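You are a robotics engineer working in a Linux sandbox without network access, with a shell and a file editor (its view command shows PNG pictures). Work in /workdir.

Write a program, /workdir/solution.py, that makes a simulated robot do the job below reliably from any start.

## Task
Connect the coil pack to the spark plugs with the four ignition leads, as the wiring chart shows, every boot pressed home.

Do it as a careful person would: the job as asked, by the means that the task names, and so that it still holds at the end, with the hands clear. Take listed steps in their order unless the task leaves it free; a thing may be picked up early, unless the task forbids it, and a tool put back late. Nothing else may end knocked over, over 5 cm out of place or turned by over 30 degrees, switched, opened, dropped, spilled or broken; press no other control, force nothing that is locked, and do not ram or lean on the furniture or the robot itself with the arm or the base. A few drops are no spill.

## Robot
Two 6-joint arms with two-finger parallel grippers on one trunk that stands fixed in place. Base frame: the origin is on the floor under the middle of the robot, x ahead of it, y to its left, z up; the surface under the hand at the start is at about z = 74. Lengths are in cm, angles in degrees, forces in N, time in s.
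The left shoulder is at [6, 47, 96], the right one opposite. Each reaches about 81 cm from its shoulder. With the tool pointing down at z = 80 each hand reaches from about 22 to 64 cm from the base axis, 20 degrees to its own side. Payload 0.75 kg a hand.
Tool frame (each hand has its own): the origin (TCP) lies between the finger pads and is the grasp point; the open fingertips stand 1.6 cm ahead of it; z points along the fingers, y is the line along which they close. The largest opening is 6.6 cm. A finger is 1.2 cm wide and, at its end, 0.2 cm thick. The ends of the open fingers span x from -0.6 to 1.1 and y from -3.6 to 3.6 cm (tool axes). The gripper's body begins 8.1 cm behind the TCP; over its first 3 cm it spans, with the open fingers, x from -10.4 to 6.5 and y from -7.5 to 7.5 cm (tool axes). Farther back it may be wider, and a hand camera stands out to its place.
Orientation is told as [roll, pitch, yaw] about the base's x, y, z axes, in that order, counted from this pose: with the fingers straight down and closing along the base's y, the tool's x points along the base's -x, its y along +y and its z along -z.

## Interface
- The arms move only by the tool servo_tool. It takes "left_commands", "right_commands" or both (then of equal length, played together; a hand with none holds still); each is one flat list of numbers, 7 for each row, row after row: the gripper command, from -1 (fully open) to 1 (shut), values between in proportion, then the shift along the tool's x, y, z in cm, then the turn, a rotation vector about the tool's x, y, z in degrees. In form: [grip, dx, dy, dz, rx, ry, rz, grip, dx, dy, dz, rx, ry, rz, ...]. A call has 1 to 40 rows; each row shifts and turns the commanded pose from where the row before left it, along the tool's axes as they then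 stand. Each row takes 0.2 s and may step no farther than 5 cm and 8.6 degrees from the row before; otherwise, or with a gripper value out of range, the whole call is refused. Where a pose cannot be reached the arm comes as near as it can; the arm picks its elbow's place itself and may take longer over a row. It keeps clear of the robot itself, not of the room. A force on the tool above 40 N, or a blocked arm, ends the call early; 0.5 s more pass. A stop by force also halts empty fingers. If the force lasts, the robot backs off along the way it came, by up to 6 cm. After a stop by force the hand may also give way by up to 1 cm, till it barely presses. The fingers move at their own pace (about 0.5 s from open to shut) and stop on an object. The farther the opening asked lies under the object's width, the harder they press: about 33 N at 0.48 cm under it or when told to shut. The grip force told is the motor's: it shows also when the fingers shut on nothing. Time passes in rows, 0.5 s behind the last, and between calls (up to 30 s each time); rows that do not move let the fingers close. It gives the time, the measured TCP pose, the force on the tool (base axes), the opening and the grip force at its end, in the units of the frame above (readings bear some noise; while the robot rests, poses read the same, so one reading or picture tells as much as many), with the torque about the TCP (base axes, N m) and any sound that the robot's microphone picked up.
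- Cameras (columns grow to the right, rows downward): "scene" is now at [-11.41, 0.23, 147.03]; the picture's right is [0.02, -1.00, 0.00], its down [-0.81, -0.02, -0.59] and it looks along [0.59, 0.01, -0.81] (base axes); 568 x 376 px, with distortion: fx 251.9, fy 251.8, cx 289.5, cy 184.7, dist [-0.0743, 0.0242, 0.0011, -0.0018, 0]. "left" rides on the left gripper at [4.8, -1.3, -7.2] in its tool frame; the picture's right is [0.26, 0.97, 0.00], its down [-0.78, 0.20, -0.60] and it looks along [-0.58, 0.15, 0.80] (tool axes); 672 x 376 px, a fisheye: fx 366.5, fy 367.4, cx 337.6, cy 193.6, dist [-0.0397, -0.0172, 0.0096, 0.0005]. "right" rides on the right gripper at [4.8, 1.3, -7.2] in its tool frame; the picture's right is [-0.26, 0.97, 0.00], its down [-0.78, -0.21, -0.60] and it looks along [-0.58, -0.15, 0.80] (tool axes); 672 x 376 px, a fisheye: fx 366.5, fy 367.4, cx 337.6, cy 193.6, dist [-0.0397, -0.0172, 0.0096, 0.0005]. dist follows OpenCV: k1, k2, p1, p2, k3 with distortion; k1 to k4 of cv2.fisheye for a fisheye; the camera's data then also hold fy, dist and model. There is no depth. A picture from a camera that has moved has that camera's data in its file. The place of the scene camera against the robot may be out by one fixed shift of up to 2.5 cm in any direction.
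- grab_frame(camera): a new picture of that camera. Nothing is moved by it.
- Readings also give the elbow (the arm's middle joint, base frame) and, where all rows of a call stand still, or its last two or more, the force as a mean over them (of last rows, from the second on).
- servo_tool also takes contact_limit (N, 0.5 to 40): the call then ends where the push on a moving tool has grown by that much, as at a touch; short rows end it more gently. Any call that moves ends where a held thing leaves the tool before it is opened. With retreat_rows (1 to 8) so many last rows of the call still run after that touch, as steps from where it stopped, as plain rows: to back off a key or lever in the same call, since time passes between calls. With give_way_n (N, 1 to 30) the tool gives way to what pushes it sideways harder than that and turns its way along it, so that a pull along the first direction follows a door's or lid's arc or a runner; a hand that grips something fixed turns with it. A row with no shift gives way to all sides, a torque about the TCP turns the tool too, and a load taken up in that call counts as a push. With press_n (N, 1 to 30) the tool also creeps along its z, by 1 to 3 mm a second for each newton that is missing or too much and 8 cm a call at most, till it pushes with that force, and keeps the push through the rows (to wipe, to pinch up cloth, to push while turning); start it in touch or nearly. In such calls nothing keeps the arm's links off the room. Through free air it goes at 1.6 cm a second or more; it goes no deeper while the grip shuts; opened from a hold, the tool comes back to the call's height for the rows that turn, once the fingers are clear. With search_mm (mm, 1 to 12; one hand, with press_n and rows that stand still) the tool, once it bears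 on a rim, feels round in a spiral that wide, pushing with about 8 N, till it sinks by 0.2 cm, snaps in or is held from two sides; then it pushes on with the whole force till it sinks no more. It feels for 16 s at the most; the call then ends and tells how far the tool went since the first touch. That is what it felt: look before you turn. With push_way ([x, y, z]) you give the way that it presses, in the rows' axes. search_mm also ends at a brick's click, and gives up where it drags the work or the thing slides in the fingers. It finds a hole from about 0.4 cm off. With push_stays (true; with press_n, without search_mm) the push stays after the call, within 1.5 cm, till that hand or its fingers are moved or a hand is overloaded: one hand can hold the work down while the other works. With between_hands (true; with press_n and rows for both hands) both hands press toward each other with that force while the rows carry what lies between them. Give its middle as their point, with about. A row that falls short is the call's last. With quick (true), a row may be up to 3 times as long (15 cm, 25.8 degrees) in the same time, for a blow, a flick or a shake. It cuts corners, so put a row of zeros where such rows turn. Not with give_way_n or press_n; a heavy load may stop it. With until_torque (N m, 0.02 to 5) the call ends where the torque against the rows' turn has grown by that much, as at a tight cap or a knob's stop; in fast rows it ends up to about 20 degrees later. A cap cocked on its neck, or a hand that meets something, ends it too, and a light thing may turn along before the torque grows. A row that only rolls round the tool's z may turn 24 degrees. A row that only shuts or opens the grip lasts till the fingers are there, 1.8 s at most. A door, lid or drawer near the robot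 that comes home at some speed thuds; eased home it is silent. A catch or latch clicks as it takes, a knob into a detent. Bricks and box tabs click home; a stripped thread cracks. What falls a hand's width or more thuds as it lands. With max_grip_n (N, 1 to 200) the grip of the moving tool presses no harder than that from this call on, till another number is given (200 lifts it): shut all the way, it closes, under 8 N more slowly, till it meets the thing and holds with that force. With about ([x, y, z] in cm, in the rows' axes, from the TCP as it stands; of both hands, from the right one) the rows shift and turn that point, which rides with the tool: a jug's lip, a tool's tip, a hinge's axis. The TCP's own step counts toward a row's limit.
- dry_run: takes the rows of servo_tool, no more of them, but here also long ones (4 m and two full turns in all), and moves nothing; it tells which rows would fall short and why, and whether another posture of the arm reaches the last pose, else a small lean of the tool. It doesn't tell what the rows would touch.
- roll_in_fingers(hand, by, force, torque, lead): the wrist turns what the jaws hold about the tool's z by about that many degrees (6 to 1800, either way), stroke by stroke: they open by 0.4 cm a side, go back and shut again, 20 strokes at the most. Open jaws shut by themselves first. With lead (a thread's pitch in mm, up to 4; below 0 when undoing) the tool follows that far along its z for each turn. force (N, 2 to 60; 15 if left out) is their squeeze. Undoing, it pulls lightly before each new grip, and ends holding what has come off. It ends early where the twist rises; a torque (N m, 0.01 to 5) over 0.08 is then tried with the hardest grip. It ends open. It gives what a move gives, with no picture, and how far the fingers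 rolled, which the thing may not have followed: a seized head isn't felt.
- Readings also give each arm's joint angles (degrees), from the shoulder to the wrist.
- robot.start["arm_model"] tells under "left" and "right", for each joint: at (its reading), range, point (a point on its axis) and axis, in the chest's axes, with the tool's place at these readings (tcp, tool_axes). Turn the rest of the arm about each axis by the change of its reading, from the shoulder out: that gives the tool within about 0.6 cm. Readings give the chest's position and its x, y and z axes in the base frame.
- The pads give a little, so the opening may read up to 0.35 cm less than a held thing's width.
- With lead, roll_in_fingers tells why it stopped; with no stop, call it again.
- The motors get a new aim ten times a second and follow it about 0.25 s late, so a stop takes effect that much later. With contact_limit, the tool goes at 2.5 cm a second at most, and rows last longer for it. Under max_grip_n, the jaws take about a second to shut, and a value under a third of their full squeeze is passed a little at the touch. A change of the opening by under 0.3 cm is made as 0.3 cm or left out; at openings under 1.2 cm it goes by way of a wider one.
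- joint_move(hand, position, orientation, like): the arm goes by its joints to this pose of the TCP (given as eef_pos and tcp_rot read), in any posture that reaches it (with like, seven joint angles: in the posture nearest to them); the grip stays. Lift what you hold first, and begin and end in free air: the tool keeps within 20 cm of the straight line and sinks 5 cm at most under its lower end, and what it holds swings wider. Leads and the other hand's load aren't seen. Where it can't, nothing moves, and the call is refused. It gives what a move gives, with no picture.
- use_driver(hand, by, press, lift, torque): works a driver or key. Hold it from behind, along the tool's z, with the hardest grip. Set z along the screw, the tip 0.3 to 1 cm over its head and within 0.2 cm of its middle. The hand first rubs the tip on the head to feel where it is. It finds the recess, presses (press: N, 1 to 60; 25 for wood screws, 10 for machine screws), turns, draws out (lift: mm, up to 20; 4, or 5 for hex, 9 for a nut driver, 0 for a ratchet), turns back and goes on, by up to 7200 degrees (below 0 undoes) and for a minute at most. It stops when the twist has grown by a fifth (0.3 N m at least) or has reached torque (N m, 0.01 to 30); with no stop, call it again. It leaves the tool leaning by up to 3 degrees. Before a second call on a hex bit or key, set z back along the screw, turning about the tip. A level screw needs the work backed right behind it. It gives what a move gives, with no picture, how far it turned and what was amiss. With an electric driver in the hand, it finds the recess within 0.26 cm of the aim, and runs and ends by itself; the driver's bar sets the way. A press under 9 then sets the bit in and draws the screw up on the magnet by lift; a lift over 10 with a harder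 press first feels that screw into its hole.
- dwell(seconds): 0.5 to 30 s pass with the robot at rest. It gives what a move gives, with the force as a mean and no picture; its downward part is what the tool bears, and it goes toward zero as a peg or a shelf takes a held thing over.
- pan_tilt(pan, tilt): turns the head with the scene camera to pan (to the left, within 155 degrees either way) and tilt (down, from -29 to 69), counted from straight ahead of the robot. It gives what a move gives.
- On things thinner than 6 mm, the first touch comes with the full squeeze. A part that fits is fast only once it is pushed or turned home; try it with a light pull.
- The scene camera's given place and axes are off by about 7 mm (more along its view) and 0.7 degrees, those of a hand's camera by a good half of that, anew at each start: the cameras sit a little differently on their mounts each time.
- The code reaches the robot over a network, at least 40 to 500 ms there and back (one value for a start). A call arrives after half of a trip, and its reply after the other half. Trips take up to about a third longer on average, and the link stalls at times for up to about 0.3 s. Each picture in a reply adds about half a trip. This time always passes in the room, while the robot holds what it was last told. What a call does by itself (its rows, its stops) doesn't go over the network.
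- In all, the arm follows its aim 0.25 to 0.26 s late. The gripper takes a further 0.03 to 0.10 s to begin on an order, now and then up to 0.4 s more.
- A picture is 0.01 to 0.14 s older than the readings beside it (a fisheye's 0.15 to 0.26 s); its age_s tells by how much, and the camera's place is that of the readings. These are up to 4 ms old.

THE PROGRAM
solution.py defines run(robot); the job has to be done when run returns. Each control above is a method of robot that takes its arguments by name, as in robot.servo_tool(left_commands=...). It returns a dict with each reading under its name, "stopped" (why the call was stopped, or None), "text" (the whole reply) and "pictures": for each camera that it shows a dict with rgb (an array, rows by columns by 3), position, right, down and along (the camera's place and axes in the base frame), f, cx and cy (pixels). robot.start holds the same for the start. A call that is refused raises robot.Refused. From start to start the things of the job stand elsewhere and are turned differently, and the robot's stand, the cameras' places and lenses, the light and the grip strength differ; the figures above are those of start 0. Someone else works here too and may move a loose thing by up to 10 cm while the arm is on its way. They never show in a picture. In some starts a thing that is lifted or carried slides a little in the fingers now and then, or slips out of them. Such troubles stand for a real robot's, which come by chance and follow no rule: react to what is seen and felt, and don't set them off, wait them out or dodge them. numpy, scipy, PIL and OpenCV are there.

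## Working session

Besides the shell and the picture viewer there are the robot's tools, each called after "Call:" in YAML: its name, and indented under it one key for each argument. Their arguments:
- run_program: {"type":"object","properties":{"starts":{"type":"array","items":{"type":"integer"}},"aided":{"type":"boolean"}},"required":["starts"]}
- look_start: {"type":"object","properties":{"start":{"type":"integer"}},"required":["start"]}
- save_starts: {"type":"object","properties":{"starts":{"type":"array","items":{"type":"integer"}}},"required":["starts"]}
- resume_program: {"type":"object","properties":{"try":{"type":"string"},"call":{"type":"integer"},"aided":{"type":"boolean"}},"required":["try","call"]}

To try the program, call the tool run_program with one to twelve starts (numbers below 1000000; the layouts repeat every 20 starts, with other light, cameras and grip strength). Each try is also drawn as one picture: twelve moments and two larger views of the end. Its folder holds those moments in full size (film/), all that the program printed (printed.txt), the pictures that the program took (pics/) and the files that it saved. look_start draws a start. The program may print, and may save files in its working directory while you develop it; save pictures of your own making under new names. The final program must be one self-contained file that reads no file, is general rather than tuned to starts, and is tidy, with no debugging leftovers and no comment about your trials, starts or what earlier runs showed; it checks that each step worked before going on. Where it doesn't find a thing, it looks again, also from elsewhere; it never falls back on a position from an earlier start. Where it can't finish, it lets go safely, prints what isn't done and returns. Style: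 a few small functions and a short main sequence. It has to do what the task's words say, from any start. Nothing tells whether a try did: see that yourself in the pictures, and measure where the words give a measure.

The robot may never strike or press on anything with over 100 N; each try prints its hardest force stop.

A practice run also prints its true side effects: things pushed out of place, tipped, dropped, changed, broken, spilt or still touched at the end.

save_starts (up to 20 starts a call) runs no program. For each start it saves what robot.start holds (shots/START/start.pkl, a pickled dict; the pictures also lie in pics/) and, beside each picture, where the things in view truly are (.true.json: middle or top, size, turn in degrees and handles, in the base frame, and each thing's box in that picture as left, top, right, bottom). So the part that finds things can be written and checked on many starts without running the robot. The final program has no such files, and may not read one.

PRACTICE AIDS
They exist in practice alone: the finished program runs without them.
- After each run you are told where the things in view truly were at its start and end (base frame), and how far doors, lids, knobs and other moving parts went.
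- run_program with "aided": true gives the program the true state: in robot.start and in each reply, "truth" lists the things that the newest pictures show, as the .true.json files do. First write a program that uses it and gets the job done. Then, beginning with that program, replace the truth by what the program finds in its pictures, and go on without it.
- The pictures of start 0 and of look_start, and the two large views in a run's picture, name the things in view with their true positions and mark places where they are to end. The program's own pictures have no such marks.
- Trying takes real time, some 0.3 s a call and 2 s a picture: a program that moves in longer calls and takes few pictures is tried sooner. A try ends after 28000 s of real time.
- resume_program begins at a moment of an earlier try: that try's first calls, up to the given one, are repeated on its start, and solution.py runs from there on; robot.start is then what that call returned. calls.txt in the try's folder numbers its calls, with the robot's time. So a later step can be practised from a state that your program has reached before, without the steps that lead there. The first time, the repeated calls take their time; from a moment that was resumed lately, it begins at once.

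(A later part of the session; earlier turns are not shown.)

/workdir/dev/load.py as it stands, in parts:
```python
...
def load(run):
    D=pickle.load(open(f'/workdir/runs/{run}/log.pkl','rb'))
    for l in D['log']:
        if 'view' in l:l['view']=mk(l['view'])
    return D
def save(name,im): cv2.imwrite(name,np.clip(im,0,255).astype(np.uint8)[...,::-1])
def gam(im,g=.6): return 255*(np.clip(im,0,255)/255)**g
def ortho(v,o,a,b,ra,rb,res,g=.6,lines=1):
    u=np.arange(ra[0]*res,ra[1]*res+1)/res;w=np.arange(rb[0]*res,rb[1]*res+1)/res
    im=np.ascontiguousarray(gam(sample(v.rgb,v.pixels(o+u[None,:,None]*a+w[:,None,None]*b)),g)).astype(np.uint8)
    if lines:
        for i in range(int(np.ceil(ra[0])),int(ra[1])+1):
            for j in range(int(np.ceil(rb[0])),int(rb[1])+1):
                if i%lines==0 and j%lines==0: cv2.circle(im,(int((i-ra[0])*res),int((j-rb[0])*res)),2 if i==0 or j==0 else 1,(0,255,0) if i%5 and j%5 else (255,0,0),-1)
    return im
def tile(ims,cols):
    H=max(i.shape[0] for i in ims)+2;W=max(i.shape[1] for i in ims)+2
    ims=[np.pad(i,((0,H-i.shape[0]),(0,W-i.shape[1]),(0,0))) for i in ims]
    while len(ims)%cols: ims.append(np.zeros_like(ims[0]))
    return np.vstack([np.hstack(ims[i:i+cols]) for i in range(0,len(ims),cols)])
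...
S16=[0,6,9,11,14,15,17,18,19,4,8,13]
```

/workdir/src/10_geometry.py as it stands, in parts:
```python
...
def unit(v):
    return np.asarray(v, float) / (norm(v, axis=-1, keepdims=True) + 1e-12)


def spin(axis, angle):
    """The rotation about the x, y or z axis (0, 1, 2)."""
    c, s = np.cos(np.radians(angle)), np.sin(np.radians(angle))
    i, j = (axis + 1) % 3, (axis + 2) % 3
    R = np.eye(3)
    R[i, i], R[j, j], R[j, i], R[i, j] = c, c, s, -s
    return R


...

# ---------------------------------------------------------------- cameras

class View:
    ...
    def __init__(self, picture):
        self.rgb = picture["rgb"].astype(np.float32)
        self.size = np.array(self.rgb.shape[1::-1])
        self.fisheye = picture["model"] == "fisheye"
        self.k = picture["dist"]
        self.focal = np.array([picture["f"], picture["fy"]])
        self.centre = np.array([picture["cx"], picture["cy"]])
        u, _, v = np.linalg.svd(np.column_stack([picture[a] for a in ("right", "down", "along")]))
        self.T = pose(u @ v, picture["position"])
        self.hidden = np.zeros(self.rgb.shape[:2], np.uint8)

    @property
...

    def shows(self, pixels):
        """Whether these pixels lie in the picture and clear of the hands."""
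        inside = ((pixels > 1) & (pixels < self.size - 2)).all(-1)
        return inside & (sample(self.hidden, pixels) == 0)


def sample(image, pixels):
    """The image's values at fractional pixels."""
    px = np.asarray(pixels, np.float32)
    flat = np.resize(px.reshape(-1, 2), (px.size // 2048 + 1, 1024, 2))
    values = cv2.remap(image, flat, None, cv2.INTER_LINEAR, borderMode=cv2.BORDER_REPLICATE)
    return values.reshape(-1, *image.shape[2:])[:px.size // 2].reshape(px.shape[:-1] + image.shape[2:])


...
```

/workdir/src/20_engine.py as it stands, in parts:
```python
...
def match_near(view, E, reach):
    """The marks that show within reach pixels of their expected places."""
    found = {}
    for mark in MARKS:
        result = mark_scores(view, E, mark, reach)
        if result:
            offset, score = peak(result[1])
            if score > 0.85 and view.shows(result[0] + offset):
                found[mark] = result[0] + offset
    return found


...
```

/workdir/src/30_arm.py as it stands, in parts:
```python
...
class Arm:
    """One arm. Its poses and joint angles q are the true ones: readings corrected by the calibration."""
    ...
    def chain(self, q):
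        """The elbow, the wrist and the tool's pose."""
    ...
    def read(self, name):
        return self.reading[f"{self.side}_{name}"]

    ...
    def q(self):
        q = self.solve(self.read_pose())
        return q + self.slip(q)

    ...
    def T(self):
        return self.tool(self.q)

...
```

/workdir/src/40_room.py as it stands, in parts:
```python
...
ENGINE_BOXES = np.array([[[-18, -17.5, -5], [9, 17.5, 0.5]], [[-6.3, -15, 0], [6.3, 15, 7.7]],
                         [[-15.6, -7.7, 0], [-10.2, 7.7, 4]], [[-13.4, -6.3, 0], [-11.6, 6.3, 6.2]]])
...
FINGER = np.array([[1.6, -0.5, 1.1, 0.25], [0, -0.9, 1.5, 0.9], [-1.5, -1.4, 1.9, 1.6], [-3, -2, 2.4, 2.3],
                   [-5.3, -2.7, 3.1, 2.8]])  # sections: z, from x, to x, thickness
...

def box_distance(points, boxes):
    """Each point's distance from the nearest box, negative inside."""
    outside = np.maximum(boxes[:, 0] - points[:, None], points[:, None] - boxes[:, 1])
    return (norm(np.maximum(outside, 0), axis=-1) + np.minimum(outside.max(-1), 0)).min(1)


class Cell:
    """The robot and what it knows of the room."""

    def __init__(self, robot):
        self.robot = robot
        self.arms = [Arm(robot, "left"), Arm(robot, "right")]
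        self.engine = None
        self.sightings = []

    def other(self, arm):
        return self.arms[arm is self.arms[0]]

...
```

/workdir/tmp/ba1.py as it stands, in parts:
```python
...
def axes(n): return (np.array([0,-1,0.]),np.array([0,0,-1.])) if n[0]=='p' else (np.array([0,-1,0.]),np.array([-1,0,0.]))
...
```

View /workdir/tmp/a.png

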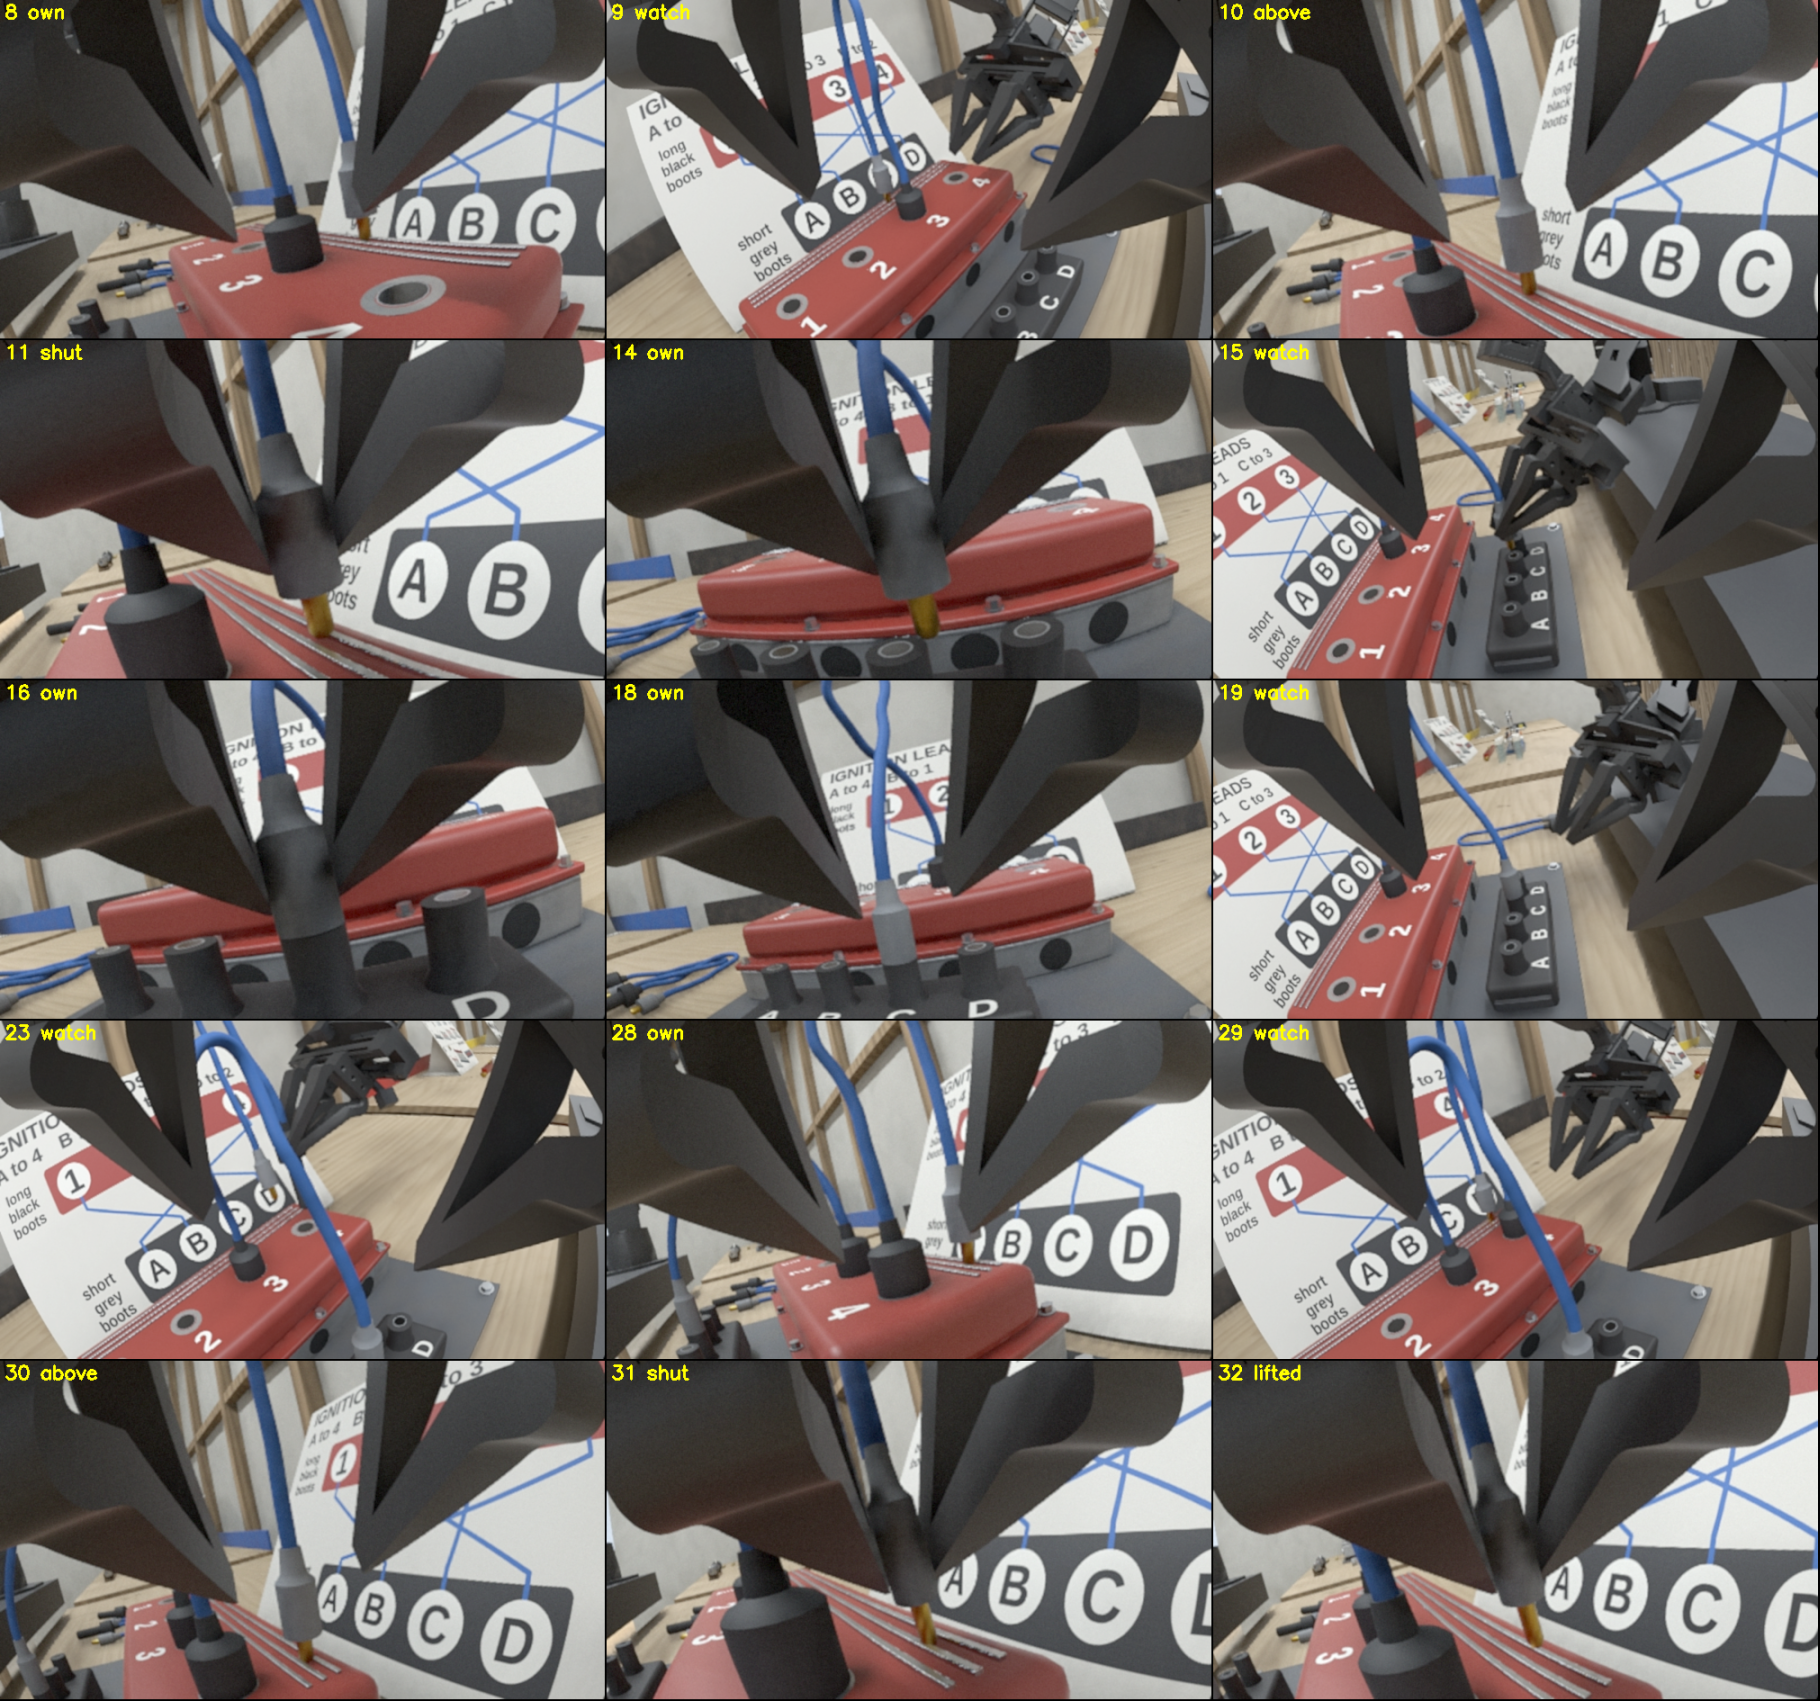

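```bash
cd /workdir; cat > tmp/fric.py <<'E'
exec(open('/workdir/dev/load.py').read())
class Rb: pass
rb=Rb();rb.start=pickle.load(open('shots/0/start.pkl','rb'));arms={s:Arm(rb,s) for s in('left','right')}
import matplotlib
E
python -c "import matplotlib" 2>&1; cat > tmp/fric.py <<'E'
exec(open('/workdir/dev/load.py').read())
class Rb: pass
rb=Rb();rb.start=pickle.load(open('shots/0/start.pkl','rb'));arms={s:Arm(rb,s) for s in('left','right')}
rows=[]
for k,run in enumerate([f'016_start{s}' for s in S16]+['017_start0','013_start0']):
    S=pickle.load(open(f'runs/{run}/log.pkl','rb'))['sent'];last={}
    for s in S:
        p=last.get(s['side']);last[s['side']]=s
        if p is None or s['options'] or not s['ok']:continue
        a=arms[s['side']];e,w,T=a.chain(s['read'])
        r=lambda p:norm((p-a.shoulder)[:2])
        rows.append(np.r_[k,s['read']-p['read'],s['aim']-s['read'],r(e),r(w),r(T[:3,3]),s['read']])
R=np.array(rows);np.save('tmp/fric.npy',R)
for j in range(6):
    for sg in(-1,1):
        for lo,hi in((.3,3),(3,200)):
            m=(R[:,1+j]*sg>lo)&(R[:,1+j]*sg<hi)
            if m.sum()<5:continue
            print(j,sg,lo,m.sum(),np.percentile(R[m,7+j],[5,25,50,75,95]),'corr reach %.2f'%np.corrcoef(R[m,7+j],R[m,14])[0,1],'per start',np.array([np.median(R[m&(R[:,0]==k),7+j]) if (m&(R[:,0]==k)).any() else 9 for k in range(14)]).round(1) if lo>1 else '')
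E
python tmp/fric.py
```

```text
Traceback (most recent call last):
  File "<string>", line 1, in <module>
    import matplotlib
ModuleNotFoundError: No module named 'matplotlib'
0 -1 0.3 20 [-0.4  -0.32 -0.29 -0.12  0.  ] corr reach -0.36 per start 
0 -1 3 177 [-0.48 -0.35 -0.21 -0.02  0.4 ] corr reach -0.40 per start [-0.3 -0.1 -0.2 -0.3 -0.4 -0.3 -0.1 -0.2 -0.2 -0.2 -0.2 -0.1 -0.2  1.7]
0 1 0.3 37 [0.1  0.26 0.41 0.51 1.04] corr reach -0.58 per start 
0 1 3 155 [0.01 0.17 0.28 0.39 0.62] corr reach -0.29 per start [0.3 0.4 0.2 0.3 0.2 0.2 0.2 0.3 0.3 0.3 0.3 0.3 0.1 0.2]
1 -1 0.3 21 [-1.97 -1.48 -0.99 -0.73  0.7 ] corr reach -0.63 per start 
1 -1 3 151 [-1.69 -0.87 -0.53 -0.14  0.13] corr reach -0.67 per start [-0.4 -0.3 -0.8 -0.4 -0.4 -0.5 -0.5 -0.3 -0.4 -0.8 -0.4 -0.6 -1.7 -1.8]
1 1 0.3 48 [-0.97 -0.38 -0.18  0.07  0.48] corr reach -0.50 per start 
1 1 3 205 [-0.47 -0.03  0.24  0.43  0.66] corr reach -0.38 per start [ 0.3  0.4  0.1  0.2  0.4  0.2  0.2  0.4  0.3 -0.2  0.3  0.2 -0.4 -0.3]
2 -1 0.3 49 [-1.06 -0.71 -0.53  0.23  1.06] corr reach 0.70 per start 
2 -1 3 191 [-1.07 -0.74 -0.47 -0.11  0.71] corr reach 0.60 per start [-0.2 -0.7 -0.1 -0.6 -0.5 -0.5 -0.3 -0.7 -0.5 -0.3 -0.3 -0.5 -1.  -1.4]
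2 1 0.3 33 [-0.83 -0.16  0.13  0.41  1.25] corr reach 0.60 per start 
2 1 3 157 [-1.04 -0.01  0.35  0.52  0.8 ] corr reach 0.48 per start [ 0.4  0.1  0.5  0.3  0.3  0.3  0.3  0.3  0.4  0.6  0.3  0.4 -0.  -1.2]
3 -1 0.3 32 [-1.05 -0.68 -0.26  0.3   0.45] corr reach -0.29 per start 
3 -1 3 214 [-0.83 -0.44 -0.12  0.19  0.47] corr reach 0.28 per start [ 0.2  0.  -0.4 -0.2  0.1 -0.3 -0.1 -0.1  0.  -0.4  0.   0.  -0.4  9. ]
3 1 0.3 50 [-0.76 -0.45 -0.2   0.2   0.54] corr reach 0.12 per start 
3 1 3 146 [-1.03 -0.66 -0.42  0.1   0.74] corr reach 0.39 per start [-0.1 -0.4 -0.4 -0.6 -0.4 -0.6 -0.5 -0.5 -0.4 -0.6 -0.6 -0.5  0.3  0.9]
4 -1 0.3 48 [-0.36 -0.23 -0.01  0.13  0.34] corr reach -0.22 per start 
4 -1 3 167 [-0.7  -0.38 -0.13  0.08  0.36] corr reach -0.28 per start [-0.1  0.  -0.3 -0.2 -0.3 -0.2 -0.2  0.  -0.2 -0.3  0.1 -0.1 -0.   0.1]
4 1 0.3 41 [-0.68 -0.27 -0.02  0.25  0.5 ] corr reach -0.58 per start 
4 1 3 181 [-0.58 -0.21  0.15  0.36  0.62] corr reach -0.61 per start [ 0.1  0.3 -0.3  0.2  0.1  0.1  0.2  0.4  0.2 -0.1  0.2  0.1  0.2 -1.2]
5 -1 0.3 55 [-0.79 -0.36 -0.12  0.3   0.67] corr reach 0.03 per start 
5 -1 3 163 [-1.02 -0.46 -0.19  0.08  0.55] corr reach -0.09 per start [-0.3 -0.1 -0.1 -0.1 -0.3  0.1 -0.3 -0.2 -0.2 -0.1 -0.2 -0.2 -0.6 -0.4]
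5 1 0.3 27 [-0.5  -0.11  0.05  0.51  1.09] corr reach -0.23 per start 
5 1 3 214 [-0.42  0.2   0.44  0.71  1.03] corr reach -0.37 per start [0.4 0.5 0.6 0.4 0.2 0.5 0.6 0.6 0.4 0.5 0.4 0.4 0.4 0.1]
```

```bash
cd /workdir; cat > tmp/fric2.py <<'E'
import numpy as np
from scipy.optimize import least_squares
np.set_printoptions(linewidth=200,suppress=True,precision=3)
R=np.load('tmp/fric.npy');R=R[R[:,0]!=13]
re,rw,rt=R[:,13],R[:,14],R[:,15];q=R[:,16:22]
for j in range(6):
    m=np.abs(R[:,1+j])>1;sg=np.sign(R[:,1+j])
    for name,X in (('sign',[1+0*sg,sg]),('reach',[1+0*sg,sg,rw-40,sg*(rw-40)]),('all',[1+0*sg,sg,rw-40,sg*(rw-40),rt-rw,re-12]),('q',[1+0*sg,sg,*(q-q.mean(0)).T])):
        X=np.array(X).T[m];y=R[m,7+j]
        f=least_squares(lambda c:X@c-y,np.zeros(X.shape[1]),loss='soft_l1',f_scale=.2)
        print(j,name,f.x,'res',np.percentile(np.abs(f.fun),[50,90]))
E
python tmp/fric2.py
```

```text
0 sign [0.048 0.25 ] res [0.139 0.377]
0 reach [ 0.078  0.264 -0.008  0.001] res [0.121 0.342]
0 all [ 0.043  0.265 -0.023  0.001 -0.016  0.019] res [0.118 0.309]
0 q [ 0.033  0.294 -0.002 -0.007 -0.002  0.001  0.003 -0.   ] res [0.1   0.285]
1 sign [-0.168  0.377] res [0.267 0.706]
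1 reach [-0.269  0.606 -0.032  0.014] res [0.185 0.597]
1 all [-0.138  0.533  0.005  0.016 -0.024 -0.053] res [0.181 0.49 ]
1 q [-0.342  0.632 -0.    -0.024 -0.006 -0.002 -0.001  0.002] res [0.167 0.463]
2 sign [-0.076  0.384] res [0.305 1.017]
2 reach [-0.112  0.526  0.031 -0.007] res [0.276 0.778]
2 all [-0.047  0.547  0.058 -0.009  0.003 -0.036] res [0.28  0.743]
2 q [-0.04   0.4    0.004  0.002 -0.01  -0.006 -0.004 -0.002] res [0.269 0.689]
3 sign [-0.257 -0.131] res [0.316 0.744]
3 reach [-0.232 -0.026  0.016  0.002] res [0.292 0.738]
3 all [-0.336 -0.044 -0.003  0.002  0.022  0.031] res [0.264 0.694]
3 q [-0.175  0.135  0.021 -0.004 -0.004  0.006 -0.     0.   ] res [0.172 0.526]
4 sign [-0.004  0.113] res [0.251 0.581]
4 reach [ 0.004  0.124 -0.014 -0.007] res [0.207 0.495]
4 all [ 0.077  0.094 -0.    -0.008 -0.024 -0.024] res [0.19  0.466]
4 q [-0.064  0.016 -0.003  0.001  0.01   0.003  0.01   0.001] res [0.187 0.445]
5 sign [0.123 0.312] res [0.266 0.745]
5 reach [ 0.147  0.323 -0.01  -0.004] res [0.26  0.701]
5 all [ 0.039  0.309 -0.045 -0.003 -0.026  0.048] res [0.236 0.666]
5 q [ 0.098  0.354 -0.009  0.001  0.001 -0.004  0.002 -0.   ] res [0.24  0.647]
```

```bash
cd /workdir; mkdir -p old; cp -r src old/src1; python - <<'E'
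s=open('src/10_geometry.py').read()
a=s.index('def spin(');b=s.index('# ---------------------------------------------------------------- cameras')
s=s[:a]+'''def dot(a, b):
    return (a * b).sum(-1, keepdims=True)


def transposed(R):
    return np.swapaxes(R, -1, -2)


def spin(axis, angle):
    """The rotation about the x, y or z axis (0, 1, 2). Like most helpers here, it also takes whole arrays."""
    c, s = np.cos(np.radians(angle)), np.sin(np.radians(angle))
    i, j = (axis + 1) % 3, (axis + 2) % 3
    R = np.zeros(np.shape(angle) + (3, 3))
    R[..., axis, axis], R[..., i, i], R[..., j, j], R[..., j, i], R[..., i, j] = 1, c, c, s, -s
    return R


def turn(vector):
    return cv2.Rodrigues(np.radians(np.asarray(vector, float)))[0]


def turn_of(R):
    return Rotation.from_matrix(R).as_rotvec(degrees=True)


def pose(R, p):
    T = np.zeros(np.broadcast_shapes(np.shape(R)[:-2], np.shape(p)[:-1]) + (4, 4))
    T[..., :3, :3], T[..., :3, 3], T[..., 3, 3] = R, p, 1
    return T


def nudge(d):
    """The pose made of a rotation vector and a shift."""
    return pose(turn(d[:3]), d[3:6])


def gap(A, B):
    """The rotation vector and shift that lead from pose A to pose B, in A's axes."""
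    D = inv(A) @ B
    return np.r_[turn_of(D[:3, :3]), D[:3, 3]]


def shifted(T, by):
    return pose(T[..., :3, :3], T[..., :3, 3] + by)


def apply(T, points):
    shift = T[..., :3, 3] if T.ndim == 2 or np.ndim(points) == 1 else T[..., None, :3, 3]
    return np.asarray(points, float) @ transposed(T[..., :3, :3]) + shift


def between(A, B, step):
    """Evenly spaced poses on the straight way from A to B, without A."""
    d = gap(A, B)
    n = int(max(1, np.ceil(norm(d[3:]) / step), np.ceil(norm(d[:3]) / 6)))
    return np.array([A @ nudge(d * k / n) for k in range(1, n + 1)])


def grid(*axes):
    return np.stack(np.meshgrid(*axes, indexing="ij"), -1).reshape(-1, len(axes)).astype(float)


def box_distance(points, boxes):
    """Each point's distance from the nearest box, negative inside."""
    distance = np.inf
    for low, high in boxes:
        outside = np.maximum(low - points, points - high)
        distance = np.minimum(distance, norm(np.maximum(outside, 0), axis=-1) + np.minimum(outside.max(-1), 0))
    return distance


def best_apart(points, scores, spacing, count):
    """The indices of the best points that keep the spacing from each other."""
    scores, chosen = np.array(scores, float), []
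    while len(chosen) < count and np.isfinite(scores).any():
        chosen.append(scores.argmax())
        scores[norm(points - points[chosen[-1]], axis=-1) < spacing] = -np.inf
    return chosen


'''+s[b:]
s=s.replace('''        self.hidden = np.zeros(self.rgb.shape[:2], np.uint8)
''','''        self.depth = np.full(self.size[::-1] // 4, 999, np.float32)  # how far each ray runs clear of known things
''')
a=s.index('    def shows(');b=s.index('def sample(')
s=s[:a]+'''    def block(self, T, boxes):
        """Notes that these boxes, given in the frame T, hide what lies behind them."""
        pixels = grid(*map(range, self.depth.shape))[:, ::-1] * 4 + 1.5
        eye, rays = apply(inv(T), self.eye), self.rays(pixels) @ T[:3, :3]
        for box in boxes[[box_distance(eye, [box]) > 0.5 for box in boxes]]:
            ends = (box[:, None] - eye) / (rays + 1e-9)
            near, far = ends.min(0).max(-1), ends.max(0).min(-1)
            self.depth = np.minimum(self.depth, np.where((near < far) & (near > 0), near, 999).reshape(self.depth.shape))

    def sight(self, points):
        """The points' pixels, their size in cm a pixel, and whether they are in plain view."""
        pixels, distance = self.pixels(points), norm(points - self.eye, axis=-1)
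        x, y = np.moveaxis(np.clip(pixels // 4, 0, self.size // 4 - 1).astype(int), -1, 0)
        inside = ((pixels > 1) & (pixels < self.size - 2)).all(-1)
        return pixels, distance / self.focal[0], inside & (distance < self.depth[y, x] + 1)


'''+s[b:]
open('src/10_geometry.py','w').write(s)
s=open('src/20_engine.py').read()
s=s.replace('''            if score > 0.85 and view.shows(result[0] + offset):''','''            if score > 0.85 and view.sight(apply(E, mark.point))[2]:''')
open('src/20_engine.py','w').write(s)
s=open('src/40_room.py').read()
a=s.index('def box_distance');b=s.index('class Cell')
s=s[:a]+'''HAND_BOXES = np.array([[[-2.3, -7.7, -10], [2.3, 7.7, -7.5]], [[2.3, -2.5, -9.5], [6.5, 2.5, -7.2]],
                       [[-10.4, -3, -13.5], [0, 3, -10]], [[-3.5, -3.5, -22], [3.5, 3.5, -10]]])


def finger_boxes(opening, slices):
    """Both fingers as stacks of boxes in the tool frame."""
    z = FINGER[0, 0] - (FINGER[0, 0] + 7.5) * np.linspace(0, 1, slices + 1) ** 1.5
    x0, x1, thick = (np.interp(-(z[1:] + z[:-1]) / 2, -FINGER[:, 0], FINGER[:, k]) for k in (1, 2, 3))
    inner = np.full(slices, opening / 2)
    return np.vstack([np.transpose([[x0, y0, z[1:]], [x1, y1, z[:-1]]], (2, 0, 1))
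                      for y0, y1 in ((inner, inner + thick), (-inner - thick, -inner))])


'''+s[b:]
open('src/40_room.py','w').write(s)
E
cat > tmp/t.py <<'E'
exec(open('/workdir/dev/load.py').read())
ims=[]
def prep(v,T,op,E):
    v.depth=np.full(v.size[::-1]//4,999,np.float32);v.block(T,finger_boxes(op,20));v.block(E,ENGINE_BOXES)
def ov(v):
    im=np.ascontiguousarray(gam(v.rgb,.5)).astype(np.uint8)
    for lo,hi,c in((0,12,(255,255,0)),(12,200,(0,255,0))):
        m=cv2.resize(((v.depth>lo)&(v.depth<hi)).astype(np.uint8),tuple(v.size),interpolation=cv2.INTER_NEAREST)
        cv2.drawContours(im,cv2.findContours(m,cv2.RETR_LIST,cv2.CHAIN_APPROX_NONE)[0],-1,c,1)
    return im[::-1,::-1]
D=load('016_start4')
for i in(1,8):
    l=D['log'][i];t=time.time();prep(l['view'],l['T'],6.6,D['engine']);print(time.time()-t);ims.append(ov(l['view']))
D=load('017_start0')
for i,op in((0,4.2),(4,1.6),(10,3.55),(14,1.53)):
    l=D['log'][i];prep(l['view'],l['T'],op,D['engine']);ims.append(ov(l['view']))
save('tmp/a.png',tile(ims,2))
E
python tmp/t.py
```

```text
0.0676717758178711
0.06561517715454102
```

View /workdir/tmp/a.png

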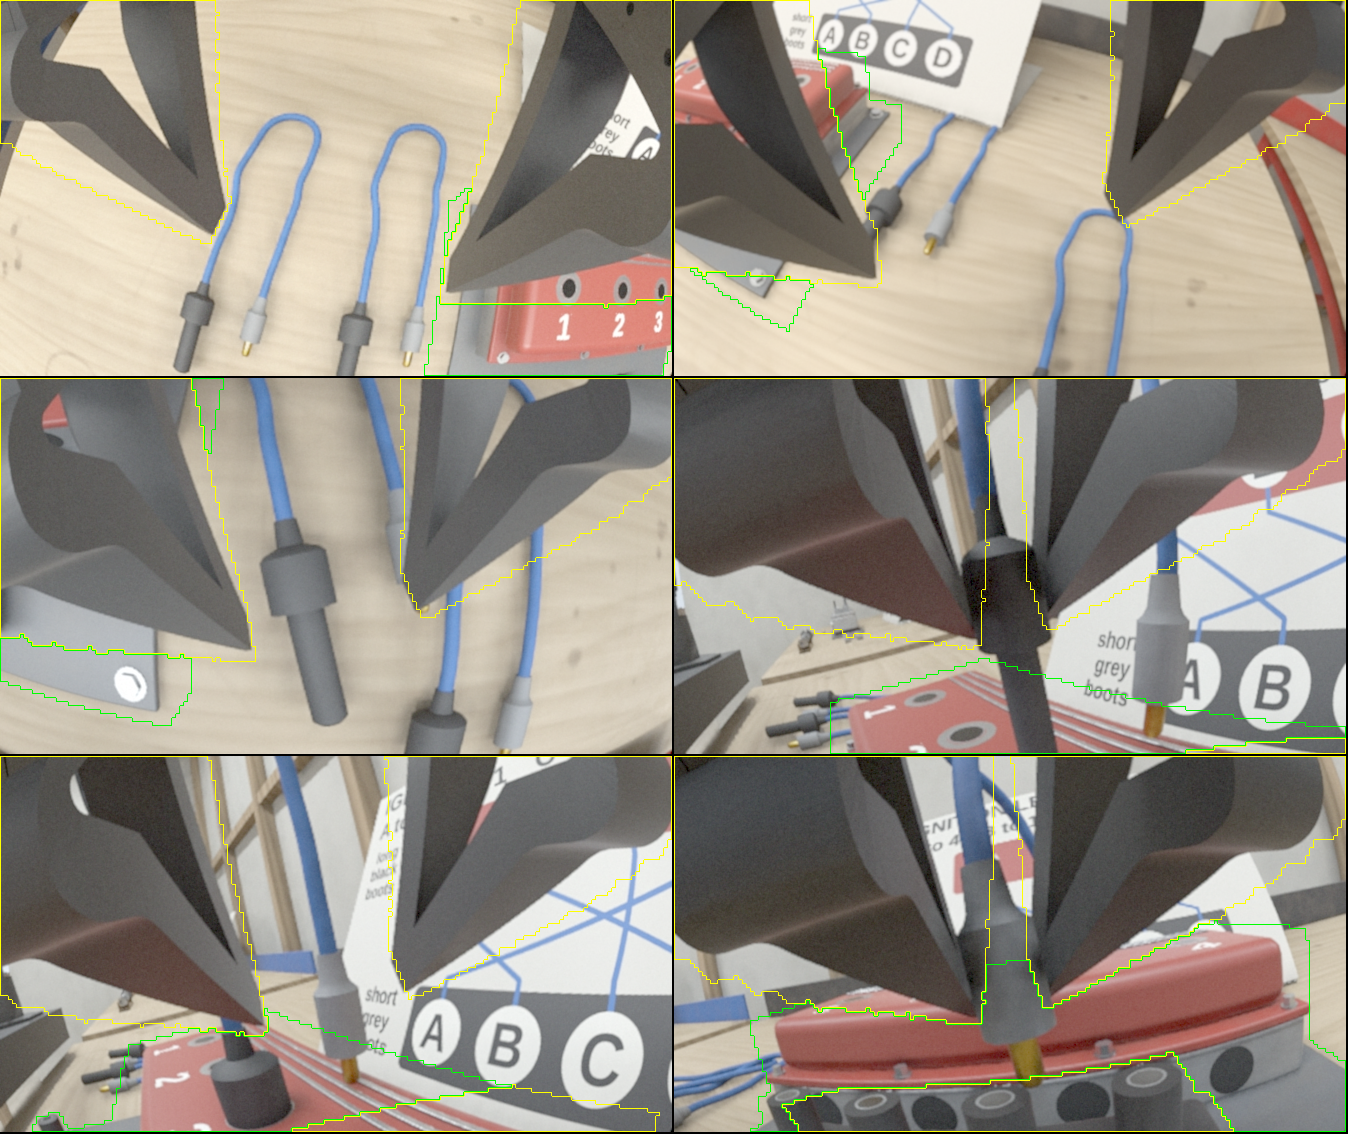

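```bash
cd /workdir; cat > tmp/t.py <<'E'
exec(open('/workdir/dev/load.py').read())
D=load('017_start0');OFF=np.array([.42,.2,0]);ims=[]
for i,kind,near in((0,'black',[30,-23,75]),(20,'black',[22,-29,75]),(10,'black',[43,-3.5,80]),(10,'grey',[47,-4,84]),(4,'grey',[47,-4,84]),(14,'grey',[31,-2,83]),(18,'grey',[31,-2,82])):
    l=D['log'][i];v=l['view']
    k,c,d=min([b for b in l['truth'] if b[0]==kind],key=lambda b:norm(b[1]-near))
    tip=c+OFF+d*(3.5 if kind=='black' else 2)
    s=unit(np.cross(d,tip-v.eye));print(np.degrees(np.arccos(unit(c-v.eye)@d)))
    ims.append(ortho(v,tip,s,d,(-1.8,1.8),(-9.5,.8),70,g=.5))
save('tmp/a.png',tile(ims,7))
E
python tmp/t.py
```

```text
76.55564709599149
77.19945759845221
58.55554160914918
73.70096015092405
78.0024412519867
81.49792014614962
75.11265327863843
```

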